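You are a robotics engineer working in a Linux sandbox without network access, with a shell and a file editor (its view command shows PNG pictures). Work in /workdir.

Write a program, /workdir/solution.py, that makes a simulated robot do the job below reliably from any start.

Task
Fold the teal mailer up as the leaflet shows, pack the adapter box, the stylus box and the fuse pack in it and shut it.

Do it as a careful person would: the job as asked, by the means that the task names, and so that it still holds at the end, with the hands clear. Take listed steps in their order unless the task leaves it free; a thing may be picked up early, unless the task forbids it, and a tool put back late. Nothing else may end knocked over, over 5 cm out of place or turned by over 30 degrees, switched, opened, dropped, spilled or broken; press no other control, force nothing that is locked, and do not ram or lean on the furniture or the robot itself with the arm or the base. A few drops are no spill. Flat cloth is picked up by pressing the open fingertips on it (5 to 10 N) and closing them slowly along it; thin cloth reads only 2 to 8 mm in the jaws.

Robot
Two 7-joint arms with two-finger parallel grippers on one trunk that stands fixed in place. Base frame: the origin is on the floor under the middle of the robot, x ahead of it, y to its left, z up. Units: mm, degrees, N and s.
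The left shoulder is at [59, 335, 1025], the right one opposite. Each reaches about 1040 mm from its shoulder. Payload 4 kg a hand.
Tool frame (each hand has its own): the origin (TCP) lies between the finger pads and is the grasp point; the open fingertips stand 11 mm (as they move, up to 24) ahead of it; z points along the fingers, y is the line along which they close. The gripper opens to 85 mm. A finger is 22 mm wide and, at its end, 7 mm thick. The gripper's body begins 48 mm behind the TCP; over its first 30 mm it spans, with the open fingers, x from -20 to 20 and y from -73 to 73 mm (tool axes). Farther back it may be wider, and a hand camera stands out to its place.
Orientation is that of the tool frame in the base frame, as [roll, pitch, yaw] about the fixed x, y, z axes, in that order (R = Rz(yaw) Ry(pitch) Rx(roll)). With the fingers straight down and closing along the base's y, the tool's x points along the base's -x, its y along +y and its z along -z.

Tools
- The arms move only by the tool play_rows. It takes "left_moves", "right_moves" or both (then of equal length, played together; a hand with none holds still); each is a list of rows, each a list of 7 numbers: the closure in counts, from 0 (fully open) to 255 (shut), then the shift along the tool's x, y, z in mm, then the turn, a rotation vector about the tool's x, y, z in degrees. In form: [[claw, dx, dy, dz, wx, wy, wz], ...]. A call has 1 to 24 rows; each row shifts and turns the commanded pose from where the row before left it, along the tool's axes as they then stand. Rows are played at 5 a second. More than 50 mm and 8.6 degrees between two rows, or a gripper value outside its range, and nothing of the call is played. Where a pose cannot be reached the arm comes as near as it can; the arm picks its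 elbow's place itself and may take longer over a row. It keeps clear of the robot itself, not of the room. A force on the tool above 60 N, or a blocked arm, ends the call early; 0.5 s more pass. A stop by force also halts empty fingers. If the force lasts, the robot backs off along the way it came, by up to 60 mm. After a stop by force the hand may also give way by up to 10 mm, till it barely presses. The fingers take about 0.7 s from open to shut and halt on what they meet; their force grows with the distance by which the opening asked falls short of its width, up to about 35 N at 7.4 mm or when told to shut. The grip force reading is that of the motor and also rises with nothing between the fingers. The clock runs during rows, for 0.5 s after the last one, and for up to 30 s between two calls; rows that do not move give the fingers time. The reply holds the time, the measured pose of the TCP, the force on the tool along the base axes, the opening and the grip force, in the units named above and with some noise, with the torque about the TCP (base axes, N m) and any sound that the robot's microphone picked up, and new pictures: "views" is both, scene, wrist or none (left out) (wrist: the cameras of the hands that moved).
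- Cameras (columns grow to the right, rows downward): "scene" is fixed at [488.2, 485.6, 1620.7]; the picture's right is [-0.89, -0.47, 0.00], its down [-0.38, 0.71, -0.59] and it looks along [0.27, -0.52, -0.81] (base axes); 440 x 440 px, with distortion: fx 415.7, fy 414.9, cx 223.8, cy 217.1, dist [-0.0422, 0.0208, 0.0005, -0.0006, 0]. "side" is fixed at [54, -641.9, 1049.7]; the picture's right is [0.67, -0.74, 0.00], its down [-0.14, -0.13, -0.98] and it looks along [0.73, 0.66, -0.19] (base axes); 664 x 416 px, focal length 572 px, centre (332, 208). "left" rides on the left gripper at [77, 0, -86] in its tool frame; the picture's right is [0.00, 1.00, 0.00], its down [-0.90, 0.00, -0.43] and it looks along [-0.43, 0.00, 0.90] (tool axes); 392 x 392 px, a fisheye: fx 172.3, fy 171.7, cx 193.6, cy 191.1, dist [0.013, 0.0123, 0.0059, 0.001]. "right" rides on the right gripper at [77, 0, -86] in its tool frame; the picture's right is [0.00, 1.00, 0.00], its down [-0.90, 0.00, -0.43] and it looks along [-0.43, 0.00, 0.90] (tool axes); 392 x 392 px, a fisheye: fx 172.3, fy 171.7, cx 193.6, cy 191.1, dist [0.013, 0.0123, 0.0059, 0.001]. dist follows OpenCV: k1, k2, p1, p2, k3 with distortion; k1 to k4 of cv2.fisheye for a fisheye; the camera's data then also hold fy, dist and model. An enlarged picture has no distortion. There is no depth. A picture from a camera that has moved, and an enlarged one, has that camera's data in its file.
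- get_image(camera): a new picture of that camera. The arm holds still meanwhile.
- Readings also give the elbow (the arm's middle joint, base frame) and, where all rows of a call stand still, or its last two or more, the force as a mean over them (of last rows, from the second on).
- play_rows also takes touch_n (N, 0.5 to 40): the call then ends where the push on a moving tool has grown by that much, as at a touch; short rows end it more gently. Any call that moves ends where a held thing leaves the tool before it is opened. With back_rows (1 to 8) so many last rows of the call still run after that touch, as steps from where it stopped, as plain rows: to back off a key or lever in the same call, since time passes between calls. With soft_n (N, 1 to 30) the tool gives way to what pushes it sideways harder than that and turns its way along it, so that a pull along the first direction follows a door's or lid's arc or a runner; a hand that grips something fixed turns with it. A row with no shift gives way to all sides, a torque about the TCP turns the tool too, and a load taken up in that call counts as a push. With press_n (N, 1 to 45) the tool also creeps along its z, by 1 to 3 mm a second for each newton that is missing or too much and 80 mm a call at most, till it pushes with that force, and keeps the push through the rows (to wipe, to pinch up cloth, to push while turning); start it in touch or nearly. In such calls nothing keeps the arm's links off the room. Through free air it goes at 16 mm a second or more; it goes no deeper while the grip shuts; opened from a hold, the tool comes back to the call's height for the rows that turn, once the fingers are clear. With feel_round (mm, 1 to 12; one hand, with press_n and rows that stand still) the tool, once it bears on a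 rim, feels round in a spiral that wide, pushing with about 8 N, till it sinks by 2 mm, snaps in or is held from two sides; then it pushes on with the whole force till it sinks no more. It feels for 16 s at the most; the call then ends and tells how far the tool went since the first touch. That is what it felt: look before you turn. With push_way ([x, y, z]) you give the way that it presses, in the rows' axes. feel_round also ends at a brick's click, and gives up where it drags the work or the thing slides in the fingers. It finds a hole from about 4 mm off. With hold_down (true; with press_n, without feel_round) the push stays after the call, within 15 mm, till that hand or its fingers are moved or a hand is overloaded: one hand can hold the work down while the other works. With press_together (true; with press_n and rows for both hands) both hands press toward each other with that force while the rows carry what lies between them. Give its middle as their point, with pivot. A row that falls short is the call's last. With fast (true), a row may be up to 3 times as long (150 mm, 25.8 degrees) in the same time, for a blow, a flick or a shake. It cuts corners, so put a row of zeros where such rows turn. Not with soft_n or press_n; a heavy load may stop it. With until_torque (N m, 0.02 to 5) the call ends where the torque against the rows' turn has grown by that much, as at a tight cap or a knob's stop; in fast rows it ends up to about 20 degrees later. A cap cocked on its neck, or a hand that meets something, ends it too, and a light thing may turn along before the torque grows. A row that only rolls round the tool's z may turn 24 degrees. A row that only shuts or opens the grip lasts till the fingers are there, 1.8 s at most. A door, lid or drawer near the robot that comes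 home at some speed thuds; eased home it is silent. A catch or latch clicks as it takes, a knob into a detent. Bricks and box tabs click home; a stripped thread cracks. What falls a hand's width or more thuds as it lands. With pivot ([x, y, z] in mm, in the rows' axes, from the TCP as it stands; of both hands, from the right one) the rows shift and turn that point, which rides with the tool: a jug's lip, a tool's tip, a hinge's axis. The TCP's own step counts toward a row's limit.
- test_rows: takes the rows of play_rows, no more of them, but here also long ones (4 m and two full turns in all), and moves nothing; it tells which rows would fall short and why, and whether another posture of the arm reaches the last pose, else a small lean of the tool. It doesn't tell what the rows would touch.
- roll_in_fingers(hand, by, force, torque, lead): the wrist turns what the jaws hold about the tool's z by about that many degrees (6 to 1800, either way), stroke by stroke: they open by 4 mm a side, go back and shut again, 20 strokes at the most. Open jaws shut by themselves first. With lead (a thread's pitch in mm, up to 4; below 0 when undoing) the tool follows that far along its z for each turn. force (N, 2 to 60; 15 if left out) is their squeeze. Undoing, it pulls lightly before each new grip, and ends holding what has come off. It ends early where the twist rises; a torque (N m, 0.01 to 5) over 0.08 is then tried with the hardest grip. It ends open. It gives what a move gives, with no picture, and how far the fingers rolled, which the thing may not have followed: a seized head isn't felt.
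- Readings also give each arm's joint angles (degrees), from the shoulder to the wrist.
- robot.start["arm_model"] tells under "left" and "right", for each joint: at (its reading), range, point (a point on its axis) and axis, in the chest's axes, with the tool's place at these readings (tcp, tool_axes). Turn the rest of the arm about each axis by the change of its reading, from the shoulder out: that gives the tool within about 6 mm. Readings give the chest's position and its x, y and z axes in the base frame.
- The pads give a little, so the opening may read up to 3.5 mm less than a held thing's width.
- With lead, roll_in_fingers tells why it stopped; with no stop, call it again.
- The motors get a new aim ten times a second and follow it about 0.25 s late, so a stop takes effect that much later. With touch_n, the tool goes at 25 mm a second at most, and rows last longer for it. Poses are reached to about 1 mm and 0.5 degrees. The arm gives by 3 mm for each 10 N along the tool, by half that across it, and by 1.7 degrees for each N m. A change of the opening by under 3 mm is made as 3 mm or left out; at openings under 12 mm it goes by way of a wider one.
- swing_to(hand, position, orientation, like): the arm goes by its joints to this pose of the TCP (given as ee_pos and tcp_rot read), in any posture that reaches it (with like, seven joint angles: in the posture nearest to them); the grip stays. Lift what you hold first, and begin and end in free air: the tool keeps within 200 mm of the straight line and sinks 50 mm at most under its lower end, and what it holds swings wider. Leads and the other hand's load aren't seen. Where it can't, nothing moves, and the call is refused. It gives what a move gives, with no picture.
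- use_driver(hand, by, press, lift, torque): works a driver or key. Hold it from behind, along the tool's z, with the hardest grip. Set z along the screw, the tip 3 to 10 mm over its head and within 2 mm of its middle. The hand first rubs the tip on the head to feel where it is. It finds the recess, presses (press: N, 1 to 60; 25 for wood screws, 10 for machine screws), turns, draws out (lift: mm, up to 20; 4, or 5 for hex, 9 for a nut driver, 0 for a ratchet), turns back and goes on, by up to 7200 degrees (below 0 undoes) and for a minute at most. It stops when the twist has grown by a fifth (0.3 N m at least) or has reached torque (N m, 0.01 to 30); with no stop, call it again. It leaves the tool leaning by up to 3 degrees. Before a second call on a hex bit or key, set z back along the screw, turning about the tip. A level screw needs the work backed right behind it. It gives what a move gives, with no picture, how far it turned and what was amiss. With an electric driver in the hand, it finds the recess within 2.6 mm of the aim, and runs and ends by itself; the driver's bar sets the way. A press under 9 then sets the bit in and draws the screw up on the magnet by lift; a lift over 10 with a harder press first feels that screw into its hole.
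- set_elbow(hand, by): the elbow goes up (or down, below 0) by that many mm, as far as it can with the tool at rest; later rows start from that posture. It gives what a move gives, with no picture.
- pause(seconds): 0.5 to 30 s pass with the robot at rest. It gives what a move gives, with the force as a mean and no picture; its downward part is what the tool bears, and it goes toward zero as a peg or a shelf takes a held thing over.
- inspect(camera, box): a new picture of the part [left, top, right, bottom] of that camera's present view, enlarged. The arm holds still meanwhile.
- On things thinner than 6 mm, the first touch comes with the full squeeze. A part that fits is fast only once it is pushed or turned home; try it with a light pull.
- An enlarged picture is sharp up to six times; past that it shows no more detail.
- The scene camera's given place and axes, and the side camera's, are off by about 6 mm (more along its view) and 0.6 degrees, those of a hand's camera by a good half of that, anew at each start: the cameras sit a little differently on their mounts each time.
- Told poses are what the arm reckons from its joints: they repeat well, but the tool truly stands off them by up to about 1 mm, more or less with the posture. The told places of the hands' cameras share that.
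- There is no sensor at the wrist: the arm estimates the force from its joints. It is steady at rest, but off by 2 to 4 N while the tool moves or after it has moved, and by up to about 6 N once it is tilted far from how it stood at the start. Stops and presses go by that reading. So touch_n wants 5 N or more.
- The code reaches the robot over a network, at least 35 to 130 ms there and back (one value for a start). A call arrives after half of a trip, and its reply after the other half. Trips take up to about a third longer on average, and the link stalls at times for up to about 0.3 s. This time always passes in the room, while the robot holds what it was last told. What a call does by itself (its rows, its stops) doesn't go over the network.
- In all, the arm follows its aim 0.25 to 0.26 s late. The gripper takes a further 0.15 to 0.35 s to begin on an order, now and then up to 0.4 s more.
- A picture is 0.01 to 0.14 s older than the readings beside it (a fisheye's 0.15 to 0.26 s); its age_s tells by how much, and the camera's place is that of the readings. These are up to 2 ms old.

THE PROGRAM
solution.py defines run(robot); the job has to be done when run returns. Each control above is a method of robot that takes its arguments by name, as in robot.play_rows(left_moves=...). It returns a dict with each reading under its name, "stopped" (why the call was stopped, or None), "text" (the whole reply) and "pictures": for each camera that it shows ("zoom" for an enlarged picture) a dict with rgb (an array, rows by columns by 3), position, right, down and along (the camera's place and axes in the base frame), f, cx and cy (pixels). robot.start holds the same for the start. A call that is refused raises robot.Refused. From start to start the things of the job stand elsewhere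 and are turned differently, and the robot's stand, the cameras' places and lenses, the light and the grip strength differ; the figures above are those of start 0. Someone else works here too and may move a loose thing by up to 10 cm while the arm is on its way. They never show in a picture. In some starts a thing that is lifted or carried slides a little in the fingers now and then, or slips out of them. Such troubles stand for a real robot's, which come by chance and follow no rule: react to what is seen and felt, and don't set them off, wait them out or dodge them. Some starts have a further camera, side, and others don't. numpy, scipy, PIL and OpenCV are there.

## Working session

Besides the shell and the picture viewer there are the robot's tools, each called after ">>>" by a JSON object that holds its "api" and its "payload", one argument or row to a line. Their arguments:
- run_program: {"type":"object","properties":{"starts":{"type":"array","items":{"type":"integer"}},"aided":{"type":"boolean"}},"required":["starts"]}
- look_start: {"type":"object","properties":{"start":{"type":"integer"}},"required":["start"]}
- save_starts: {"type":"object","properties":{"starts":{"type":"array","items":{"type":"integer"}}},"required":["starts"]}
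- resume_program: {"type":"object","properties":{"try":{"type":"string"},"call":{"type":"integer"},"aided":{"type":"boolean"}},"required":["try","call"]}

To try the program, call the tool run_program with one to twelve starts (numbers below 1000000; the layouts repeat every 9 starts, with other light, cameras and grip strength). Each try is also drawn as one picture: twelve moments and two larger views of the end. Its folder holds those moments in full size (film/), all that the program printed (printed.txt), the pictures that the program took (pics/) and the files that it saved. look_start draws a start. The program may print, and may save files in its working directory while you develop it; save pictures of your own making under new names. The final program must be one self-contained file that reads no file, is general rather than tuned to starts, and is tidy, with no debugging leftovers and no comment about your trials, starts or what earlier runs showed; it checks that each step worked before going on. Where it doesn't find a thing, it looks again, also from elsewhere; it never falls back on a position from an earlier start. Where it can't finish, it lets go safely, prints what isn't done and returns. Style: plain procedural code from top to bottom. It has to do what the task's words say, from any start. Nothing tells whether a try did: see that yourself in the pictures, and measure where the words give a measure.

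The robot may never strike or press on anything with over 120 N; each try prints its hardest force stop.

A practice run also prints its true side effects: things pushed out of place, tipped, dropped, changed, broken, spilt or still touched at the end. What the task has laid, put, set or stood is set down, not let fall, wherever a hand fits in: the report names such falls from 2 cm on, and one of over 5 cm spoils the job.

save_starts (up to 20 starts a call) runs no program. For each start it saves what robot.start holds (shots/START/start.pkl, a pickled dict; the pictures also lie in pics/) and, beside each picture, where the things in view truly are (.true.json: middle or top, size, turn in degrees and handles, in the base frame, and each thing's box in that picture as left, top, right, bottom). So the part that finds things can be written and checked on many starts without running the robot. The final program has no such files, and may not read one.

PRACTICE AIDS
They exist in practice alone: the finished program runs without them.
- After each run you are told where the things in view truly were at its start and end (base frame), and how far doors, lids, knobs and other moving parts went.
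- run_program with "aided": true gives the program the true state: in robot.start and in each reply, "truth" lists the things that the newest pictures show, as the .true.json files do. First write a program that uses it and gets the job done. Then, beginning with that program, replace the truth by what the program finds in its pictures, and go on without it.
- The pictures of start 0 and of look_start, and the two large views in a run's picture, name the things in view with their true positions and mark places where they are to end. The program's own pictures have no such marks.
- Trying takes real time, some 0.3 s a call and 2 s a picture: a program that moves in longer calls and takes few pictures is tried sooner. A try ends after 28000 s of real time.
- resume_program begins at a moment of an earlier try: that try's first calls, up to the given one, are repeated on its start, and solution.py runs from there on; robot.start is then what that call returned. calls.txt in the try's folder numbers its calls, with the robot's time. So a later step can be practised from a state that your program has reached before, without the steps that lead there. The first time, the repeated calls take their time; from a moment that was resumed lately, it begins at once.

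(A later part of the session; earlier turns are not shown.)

```bash
cd /workdir; ls
```

```text
c1.py
e1.py
e10.py
e11.py
e12.py
e13.py
e14.py
e15.py
e16.py
e17.py
e2.py
e3.py
e4.py
e5.py
e6.py
e7.py
e8.py
e9.py
ears.py
ent.py
fake.py
geo.py
grid.py
lib.py
mk.py
mont.py
p1.py
pics
poses.py
rect.py
runs
shots
solution.py
st1.py
st2.py
st3.py
st4.py
st5.py
st6.py
st7.py
start0
t1.py
t2.py
t3.py
t4.py
t5.py
t6.py
t7.py
t8.py
tools_sheet.py
v
w1.py
```

```bash
cd /workdir; cat lib.py poses.py ent.py
```

```text
import numpy as np, cv2, pickle
from PIL import Image
from scipy.spatial.transform import Rotation as Rot, Slerp
np.set_printoptions(precision=1,suppress=True,linewidth=200)
S={}
HANDS=('left','right')
def init(robot):
    S['robot']=robot; S['last']=robot.start; S['truth']={}
    S['cmd']={h:meas(h) for h in HANDS}
    S['claw']={h:float(np.clip(round((85.2-robot.start[h+'_grip_width'])*3),0,255)) for h in HANDS}
    note(robot.start)
def note(r):
    for t in r.get('truth') or []:
        S['truth'][t['name'].replace('teal mailer ','')]=t
    if 'left_ee_pos' in r or 'right_ee_pos' in r:
        S['last']={**S['last'],**r}
    return r
def meas(h):
    r=S['last']
    return np.array(r[h+'_ee_pos'],float),Rot.from_euler('xyz',r[h+'_tcp_rot'],degrees=True).as_matrix()
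def force(h): return np.array(S['last'][h+'_ft_force'],float)
def unit(v):
    v=np.array(v,float); return v/np.linalg.norm(v)
def rot(axis,deg): return Rot.from_rotvec(unit(axis)*np.radians(deg)).as_matrix()
def frame(z,y):
    z=unit(z); y=unit(np.array(y,float)-z*np.dot(y,z)); return np.column_stack([np.cross(y,z),y,z])
def steps(a,b,mm=45,deg=8):
    d=np.linalg.norm(b[0]-a[0]); w=Rot.from_matrix(a[1].T@b[1]).as_rotvec()
    return max(1,int(np.ceil(max(d/mm,np.degrees(np.linalg.norm(w))/deg)-1e-6)))
def between(a,b,t):
    w=Rot.from_matrix(a[1].T@b[1]).as_rotvec()
    return a[0]+(b[0]-a[0])*t,a[1]@Rot.from_rotvec(w*t).as_matrix()
def row(a,b,claw):
    return [float(claw)]+[float(x) for x in a[1].T@(b[0]-a[0])]+[float(x) for x in np.degrees(Rot.from_matrix(a[1].T@b[1]).as_rotvec())]
def go(left=None,right=None,mm=45,deg=8,tag=None,**opt):
    """each hand: list of (p,R) or (p,R,claw) in the base frame; equal lengths"""
    way={h:(w if isinstance(w,list) else [w]) for h,w in (('left',left),('right',right)) if w is not None}
    n=max(len(w) for w in way.values())
    rows={h:[] for h in way}; poses={h:[] for h in way}
    at={h:S['cmd'][h] for h in way}
    for i in range(n):
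        to={h:way[h][min(i,len(way[h])-1)] for h in way}
        to={h:(np.array(t[0],float),t[1])+tuple(t[2:]) for h,t in to.items()}
        k=max(steps(at[h],to[h],mm,deg) for h in way)
        for h in way:
            if len(to[h])>2: S['claw'][h]=to[h][2]
            a=at[h]
            for j in range(1,k+1):
                b=between(at[h],to[h],j/k); rows[h].append(row(a,b,S['claw'][h])); poses[h].append(b); a=b
            at[h]=a
    N=len(next(iter(rows.values()))); i=0
    while i<N:
        r=note(S['robot'].play_rows(**{h+'_moves':rows[h][i:i+24] for h in way},**opt))
        for h in way: S['cmd'][h]=poses[h][min(i+24,N)-1]
        short=[k+str(r[k]) for k in r if 'out of reach' in k]
        for h in way:
            q=np.abs(r[h+'_joint angles'])
            if (q>[170,120,170,140,170,112,170]).any(): print('LIMIT',h,r[h+'_joint angles'])
        if short: print('SHORT',short,[r[h+'_joint angles'] for h in way])
        if r['stopped'] or short:
            for h in way: S['cmd'][h]=meas(h)
            if not short and 'held thing left' in r['stopped'] and not S.get('carry'):
                i+=int(r['stopped'].split('row ')[1].split()[0])-1
                for h in way:
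                    k=max(steps(meas(h),poses[h][i],48,8.4) for h in way); a=meas(h)
                    mid=[between(a,poses[h][i],j/k) for j in range(k+1)]
                    rows[h][i:i+1]=[row(x,y,rows[h][i][0]) for x,y in zip(mid,mid[1:])]; poses[h][i:i+1]=mid[1:]
                N=len(next(iter(rows.values()))); continue
            break
        i+=24
    if tag is not None or r['stopped']: show(tag,way,r)
    return r
def show(tag,hands=HANDS,r=None):
    s=f"#{S["robot"].n} [{tag}] {S['last']['clock']:.0f}s"
    for h in hands:
        p,R=meas(h); c=S['cmd'][h]
        q=loc(p) if 'O' in S else p
        f=S['M'].T@force(h) if 'O' in S else force(h)
        I=lambda x:','.join(str(int(round(k))) for k in x)
        s+=f" {h[0]} {I(q)} e {I(S['M'].T@(p-c[0]) if 'O' in S else p-c[0])} F {I(f)} w{S['last'][h+'_grip_width']:.0f}"
    if r is not None:
        if r['stopped']: s+=' STOP '+str(r['stopped'])[11:80]
        for k in r:
            if not (k.startswith(('left_','right_','chest','left joints','right joints','stop')) or k in ('stopped','text','clock','truth','pictures')): s+=f' <{k}={r[k]}>'
    if 'watch' in S and 'O' in S: s+=' | '+' '.join(f'{ang(n)}' for n in S['watch'])+' | '+base()
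    print(s)
def true_frame():
    T=S['truth']; m=T['teal mailer']
    a=np.array(T['left inner wall']['centre'])-T['right inner wall']['centre'] if 'left inner wall' in T and 'right inner wall' in T and abs(T['left outer wall']['now'])<1 and abs(T['right outer wall']['now'])<1 and abs(T['left inner wall']['now'])<1 and abs(T['right inner wall']['now'])<1 else None
    yaw=np.degrees(np.arctan2(a[1],a[0]))-90 if a is not None else (m['yaw']+180)%180-90
    S['O']=np.array([m['centre'][0],m['centre'][1],740.]); S['M']=rot([0,0,1],yaw)
    print('frame',S['O'],round(yaw,2))
def W(p): return S['O']+S['M']@np.array(p,float)
def loc(p): return S['M'].T@(np.array(p,float)-S['O'])
TIP=24.
def P(tip,z,y,claw=None,ahead=TIP):
    """pose from the fingertips' middle, all in the mailer's frame"""
    R=S['M']@frame(z,y); p=W(tip)-R[:,2]*ahead
    return (p,R) if claw is None else (p,R,claw)
def angles(tag=''):
    T=S['truth']
    print('  angles',tag,{n:round(t['now']) for n,t in sorted(T.items()) if 'now' in t and abs(t['now'])>0.5},'base',loc(T['teal mailer']['centre']),T['teal mailer']['yaw'],T['teal mailer'].get('tilt'))
def project(c,X):
    X=np.atleast_2d(np.array(X,float))-np.array(c['position'])
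    x,y,z=X@np.array(c['right']),X@np.array(c['down']),X@np.array(c['along'])
    m=c.get('model'); d=c.get('dist')
    if m=='fisheye':
        r=np.hypot(x,y)+1e-9; t=np.arctan2(r,z); t2=t*t
        k=t*(1+t2*(d[0]+t2*(d[1]+t2*(d[2]+t2*d[3]))))/r; a,b=x*k,y*k
    else:
        z=np.maximum(z,1e-3); a,b=x/z,y/z
        if d is not None:
            r2=np.minimum(a*a+b*b,4); k=1+r2*(d[0]+r2*(d[1]+r2*d[4]))
            a,b=a*k+2*d[2]*a*b+d[3]*(r2+2*a*a),b*k+d[2]*(r2+2*b*b)+2*d[3]*a*b
    return np.column_stack([c['cx']+c['f']*a,c['cy']+c.get('fy',c['f'])*b])
def snap(name,cam='side',at=(0,0,40),rad=130):
    c=S.setdefault('cams',{}).get(cam) or S['robot'].start['pictures'].get(cam)
    if c is None or cam in HANDS:
        c=note(S['robot'].get_image(camera=cam))['pictures'][cam]
    if cam not in HANDS: S['cams'][cam]=c
    X=W(at); u,v=project(c,X)[0]; k=c['f']*rad/np.linalg.norm(X-c['position'])
    H,Wd=c['rgb'].shape[:2]; kx=k*Wd/H
    box=[int(max(0,u-kx)),int(max(0,v-k)),int(min(Wd,u+kx)),int(min(H,v+k))]
    r=note(S['robot'].inspect(camera=cam,box=box)); p=r['pictures']['zoom']
    S['n']=S.get('n',0)+1
    if p['rgb'].any(): Image.fromarray(p['rgb']).save(f"s{S['n']:02d}_{name}.png")
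    if r.get('truth') and S.get('angles'): angles(name)
    return p
def axrot(a,t):
    K=np.array([[0,-a[2],a[1]],[a[2],0,-a[0]],[-a[1],a[0],0]]); return np.eye(3)+np.sin(t)*K+(1-np.cos(t))*K@K
def fk(h,q,st=None):
    st=st or S['robot'].start
    m=st['arm_model'][h]; R=np.eye(3); t=np.array(st['chest position'],float); pts=[]; axs=[]
    for i in range(7):
        a=unit(m['axis'][i]); c=np.array(m['point'][i])
        pts.append(R@c+t); axs.append(R@a)
        Q=axrot(a,np.radians(q[i]-m['at'][i])); t=t+R@(c-Q@c); R=R@Q
    return R@np.array(m['tcp'])+t,R@np.array(m['tool_axes']).T,np.array(pts),np.array(axs)
def ik(h,p,R,q0,st=None,pull=None,n=60):
    q=np.array(q0,float)
    for i in range(n):
        x,Q,pts,axs=fk(h,q,st)
        e=np.r_[(p-x)/300,Rot.from_matrix(R@Q.T).as_rotvec()]
        J=np.vstack([np.cross(axs,x-pts).T/300,axs.T])
        Ji=J.T@np.linalg.inv(J@J.T+1e-4*np.eye(6))
        d=Ji@e
        if pull is not None and i<n-6: d+=(np.eye(7)-Ji@J)@pull(q,pts,axs)
        d*=min(1,0.3/(np.abs(d).max()+1e-9)); q+=np.degrees(d)
        if np.abs(d).max()<1e-4 and (pull is None): break
    return (q+180)%360-180,np.linalg.norm(e)
def posture(h,p,R,q3=-25,st=None):
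    best=None
    sg=1 if h=='left' else -1
    az=-sg*np.degrees(np.arctan2(p[1]-R[1,2]*300-sg*335,p[0]-R[0,2]*300-60))
    def pull(q,pts,axs):
        g=np.zeros(7); g[2]=np.radians(q3-q[2])*0.7; return g
    for q5,q6 in ((0,50),(70,60),(-70,60),(0,-40),(140,40),(-140,40)):
        q=np.array([az-15,45,q3,85,q5,q6,0.])
        Q=fk(h,q,st)[1]
        x=Q.T@R[:,0]; q[6]=sg*np.degrees(np.arctan2(x[1],x[0]))
        q,e=ik(h,p,R,q,st,pull,30)
        lim=np.array([175,126,175,145,175,117,175.])
        c=e*1e4+np.sum(np.maximum(0,np.abs(q)-lim+25)**2)*0.05+(100 if q[3]<2 else 0)+abs(q[4])*0.05+(5 if q[5]<0 else 0)
        if best is None or c<best[0]: best=(c,q,e)
    return best[1]
def swing(h,pose,q3=-25,tag=None):
    q=posture(h,pose[0],pose[1],q3)
    r=note(S['robot'].swing_to(hand=h,position=[float(x) for x in pose[0]],orientation=[float(x) for x in Rot.from_matrix(pose[1]).as_euler('xyz',degrees=True)],like=[float(x) for x in q]))
    S['cmd'][h]=(np.array(pose[0],float),pose[1])
    if np.abs(q-r[h+'_joint angles']).max()>25 or S.get('verbose'): print('swing',h,np.round(r[h+'_joint angles']).astype(int),'' if np.abs(q-r[h+'_joint angles']).max()<25 else f'WANTED {q}')
    return r
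import time, copy, base64, os, builtins, zlib
RESUME=None
QUIET=[False]
def print(*a,**k):
    if not QUIET[0]: builtins.print(*a,**k)
class Proxy:
    def __init__(s,r):
        s.r=r; s.Refused=r.Refused; s.start=r.start; s.n=0; s.log=[]; s.old=[]
        if RESUME:
            s.start,s.old=pickle.loads(zlib.decompress(base64.b64decode(RESUME))); QUIET[0]=True
    def __getattr__(s,k):
        f=getattr(s.r,k)
        def g(**a):
            if s.n<len(s.old):
                k0,a0,r=s.old[s.n]
                if k0!=k or repr(a0)!=repr(a): builtins.print('REPLAY DIFFERS at',s.n+1,k0,k)
                if s.n==len(s.old)-1: QUIET[0]=False
            else: r=f(**a)
            s.n+=1; s.log.append((k,a,r)); return r
        return g
def slim(r,keep):
    r=dict(r)
    if not keep and r.get('pictures'): r['pictures']={n:{**p,'rgb':np.zeros_like(p['rgb'])} for n,p in r['pictures'].items()}
    return r
def run(robot):
    t0=time.time()
    px=Proxy(robot); init(px)
    try: main(px)
    finally:
        open('states.pkl','wb').write(zlib.compress(pickle.dumps((px.start,[(k,a,slim(r,k!='inspect')) for k,a,r in px.log]))))
        builtins.print('calls',px.n,'real',round(time.time()-t0))
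def ang(n): return S['truth'][n]['now'] if n in S['truth'] else None

def AH(w): return 11+(np.sqrt(57.15**2-(w/2-4.9)**2)-43.0)*13.3/13.9
def PF(pt,z,y,claw,width,side):
    """pose with the tip of the pad face of finger `side` (+1/-1 along tool y) at pt"""
    R=S['M']@frame(z,y); ahead=AH(width); p=W(pt)-R[:,2]*ahead-R[:,1]*side*width/2
    return (p,R,claw)
def base(): 
    m=S['truth']['teal mailer']; return ','.join(str(int(round(k))) for k in loc(m['centre']))+f" y{m['yaw']+90:.0f} t{m.get('tilt')}"
DN=np.array([0,0,-1.])
def hold(h,n=25,tag='hold',rows=5):
    return go(**{h:[S['cmd'][h]]*rows},press_n=n,push_way=list(map(float,S['cmd'][h][1].T@DN)),hold_down=True,tag=tag)

U=np.array([1.,0,0]); V=np.array([0,1.,0]); UP=np.array([0,0,1.])
def HAND(s): return 'left' if s>0 else 'right'
def claw_for(w): return float(np.clip(255-3*w,0,255))
def aim(az,lean):
    """tool z and x: z leans from straight down toward azimuth az; x is on the upper side"""
    a,l=np.radians(az),np.radians(lean); h=np.array([np.cos(a),np.sin(a),0])
    return h*np.sin(l)+DN*np.cos(l),h*np.cos(l)+UP*np.sin(l)
def Q(pt,z,x,w,finger=None,edge=None,claw=None):
    """pose in the mailer frame; pt = middle of the fingertips, or of the pad on the side `finger`, or its corner toward `edge`"""
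    z=unit(z); x=unit(np.array(x,float)-z*np.dot(x,z)); y=np.cross(z,x)
    p=np.array(pt,float)-z*AH(w)
    if finger is not None: p=p-y*np.sign(y@finger)*w/2
    if edge is not None: p=p-x*np.sign(x@edge)*11
    return W(p),S['M']@np.column_stack([x,y,z]),claw_for(w) if claw is None else claw
def do(h,way,**k): return go(**{h:way},**k)
def holdpose(u,v,az,lean,zz,w=85):
    z,x=aim(az,lean); return Q([u,v,zz],z,x,w,edge=DN if lean>0.5 else None)
def press(h,u,v,az,lean,w=85,n=25):
    do(h,[holdpose(u,v,az,lean,25,w),holdpose(u,v,az,lean,8,w)])
    do(h,[holdpose(u,v,az,lean,2,w)],mm=3)
    return hold(h,n)
def lift_off(h,dz=25):
    p,R=meas(h); S['cmd'][h]=(p,R); return do(h,[(p+[0,0,dz],R)])
def arc(deg): return np.cos(np.radians(deg)),np.sin(np.radians(deg))
def lag(h,way):
    return float((S['cmd'][h][0]-meas(h)[0])@(S['M']@way))
def edge_lift(h,mk,way,L,top=55,z0=-0.3):
    """mk(d,z): pose with the pad d mm past the edge (along way) at height z"""
    do(h,[mk(-9,20),mk(-7,6)])
    do(h,[mk(-5,z0)]*2,mm=3)
    d=8
    for i in range(4):
        do(h,[mk(d,z0)],mm=3,tag='in')
        c=lag(h,way)
        if c>4.3: break
        d+=max(2,2*(5-c))
    at=lambda t,k=1,up=0:mk(d-(1-k)*min(d,c+2)+L-L*arc(t)[0]-1.5*arc(t)[1],z0+L*arc(t)[1]+up)
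    do(h,[at(t) for t in (3,6,10,14,19,25)]+[at(32,.9),at(40,.75),at(48,.6),at(top,.45)],tag='lift')
    do(h,[at(top,-0.6,8)])
def up(p,dz,back=0): return (p[0]+[0,0,dz]-p[1][:,2]*back,)+tuple(p[1:])
def wide(p,w): return p[0],p[1],claw_for(w)
def about(pose,point,axis,deg):
    Rr=rot(S['M']@axis,deg); c=W(point)
    return (c+Rr@(pose[0]-c),Rr@pose[1])+tuple(pose[2:])
def wall_axes(f,th):
    c,sn=arc(th); return np.array([f*51.5,0,1.5]),np.array([f*c,0,sn]),np.array([-f*sn,0,c])
def fork(s,f,th,a,b,w):
    """tip of the inner pad at a outward of the ear's hinge and b inside the wall"""
    psi,el,e=(18,21,28) if f>0 else (0,58,22)
    o,E,N=wall_axes(f,th); c,sn=arc(psi); ce,se=arc(el)
    z=(-s*V*c-N*sn)*ce-E*se
    return Q(o+s*V*(90+a)+N*b+E*e,z,E if f>0 else s*V,w,finger=N)
def ear_way(s,f,th):
    if f>0: P=[(70,-30,32),(32,-30,32),(32,-5,32),(27,12,32),(14,25,32),(0,28,32),(-14,24,32),(-23,21,32),(-24,12,22)]
    else: P=[(70,-26,34),(38,-26,34),(38,-5,34),(33,10,34),(22,23,34),(8,29,34),(-4,29,34),(-14,25,30),(-18,15,19),(-19,8,10)]
    return [fork(s,f,th,*p) for p in P]
def basehold(u,v,h,w,lean=0):
    z,x=aim(0,lean); return Q([u,v,h],z,x,w,edge=DN if lean else None)
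def stick(s,u,v,h,lean=45):
    z,x=aim(-15*s,lean); return Q([u,v,h],z,s*V,0)
def front_on(s,t,v,r=47):
    c,sn=arc(t); return stick(s,-51.5-r*c-7.5*sn,v,1.5+r*sn-7.5*c,45-12*np.clip((t-90)/40,0,1))
def side(s,psi,e):
    c,sn=arc(psi); ce,se=arc(e)
    return np.array([sn*ce,-s*c*ce,-se]),np.array([c,s*sn,0])
def back_at(s,u,v,h,psi,e): return Q([u,s*v,h],*side(s,psi,e),0,edge=-U)
def back_on(s,t,r=47):
    c,sn=arc(t); return back_at(s,51.5+r*c+2.5*sn,55-35*np.clip((t-90)/30,0,1),1.5+r*sn-2.5*c+4*np.clip((t-90)/50,0,1),-10,28+22*np.clip((t-90)/30,0,1))
def wallpad(s,v,h,tilt,w,finger,u=4,claw=None,edge=None,lean=22):
    z,x=aim(0,lean); Rr=rot(U,-s*tilt); return Q([u,s*v,h],Rr@z,Rr@x,w,finger=finger*s*V,claw=claw,edge=edge)
ROLL=[(215,84,25,58),(186,80,25,58),(160,90,25,58),(135,99,25,58),(108,105,25,58),(88,106,25,58),(70,100,25,58),(56,86,25,58),(50,68,25,58),(49,54,20,56),(53,42,14,46),(60,34,8,37),(70,29,4,27),(78,28,0,18)]
LIM=np.array([175,126,175,145,175,117,175.])
def toward(h,q,p,R,n=2,q3=None):
    q=np.array(q,float)
    for i in range(n):
        x,Qm,pts,axs=fk(h,q,S.get('st'))
        e=np.r_[(p-x)/300,Rot.from_matrix(R@Qm.T).as_rotvec()]
        J=np.vstack([np.cross(axs,x-pts).T/300,axs.T])
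        if q3 is not None: J=np.vstack([J,np.eye(7)[2]*.3]); e=np.r_[e,.3*np.radians(q3-q[2])]
        d=J.T@np.linalg.solve(J@J.T+1e-4*np.eye(len(e)),e)
        q+=np.degrees(d*min(1,.5/(np.abs(d).max()+1e-9)))
    return q,np.linalg.norm(e[:6])
def plan(h,way):
    best=None; p,R=way[0][:2]; sg=1 if h=='left' else -1
    az=-sg*np.degrees(np.arctan2(p[1]-R[1,2]*300-sg*335,p[0]-R[0,2]*300-60))
    path=[between(a,b,(j+1)/k) for a,b in zip(way,way[1:]) for k in [steps(a,b,60,12)] for j in range(k)]
    for q3 in (-35,-65,-10,20):
        q,e=toward(h,[az-15,45,q3,85,0,50,0],p,R,25,q3)
        for flip in (0,1):
            q0=(q+flip*np.array([0,0,0,0,180,-2*q[5],180])+180)%360-180
            if e>.01 or q0[3]<0: continue
            qq=q0; room=(LIM-np.abs(qq)).min(); miss=0
            for pp,RR in path:
                qq,e2=toward(h,qq,pp,RR); room=min(room,(LIM-np.abs(qq)).min(),qq[3]+5)
                if room<-10: break
            score=min(room,25)-abs(q3+35)*.05-2*(q0[5]<0)
            if best is None or score>best[0]: best=(score,q0,room)
        if best and best[0]>22: break
    return best
def lifted(pose,high):
    p=np.array(pose[0]); p[2]=max(p[2],764+high); p[0]=min(p[0],620); return p,pose[1]
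def rise(h,high=260):
    p,R=meas(h) if S.get('loose',{}).pop(h,0) else S['cmd'][h][:2]
    S['cmd'][h]=(p,R)
    if p[2]<760+high: do(h,[(np.r_[p[:2],min(p[2]+60,764+high)],R),lifted((p,R),high)])
def enter(h,way,high=260):
    rise(h,high); top=lifted(way[0],high)
    sc,q,room=plan(h,[top]+list(way)+[lifted(way[-1],high)])
    r=note(S['robot'].swing_to(hand=h,position=[float(x) for x in top[0]],orientation=[float(x) for x in Rot.from_matrix(top[1]).as_euler('xyz',degrees=True)],like=[float(x) for x in q]))
    S['cmd'][h]=top
    if room<12 or np.abs(q-r[h+'_joint angles']).max()>15 or r['stopped']: print('ENTER',h,'room',round(room),np.round(q),r[h+'_joint angles'],r['stopped'])
def unhold(h,dz=50):
    p,R=S['cmd'][h]; do(h,[(p+[0,0,dz],R)]); S['cmd'][h]=meas(h)
def park(h,s,high=260):
    p,R=S['cmd'][h][:2]; q=loc(p)
    do(h,[(W([min(q[0],-20),q[1],max(q[2],140)]),R),(W([-20,s*max(230,s*q[1]),200]),R)])
```

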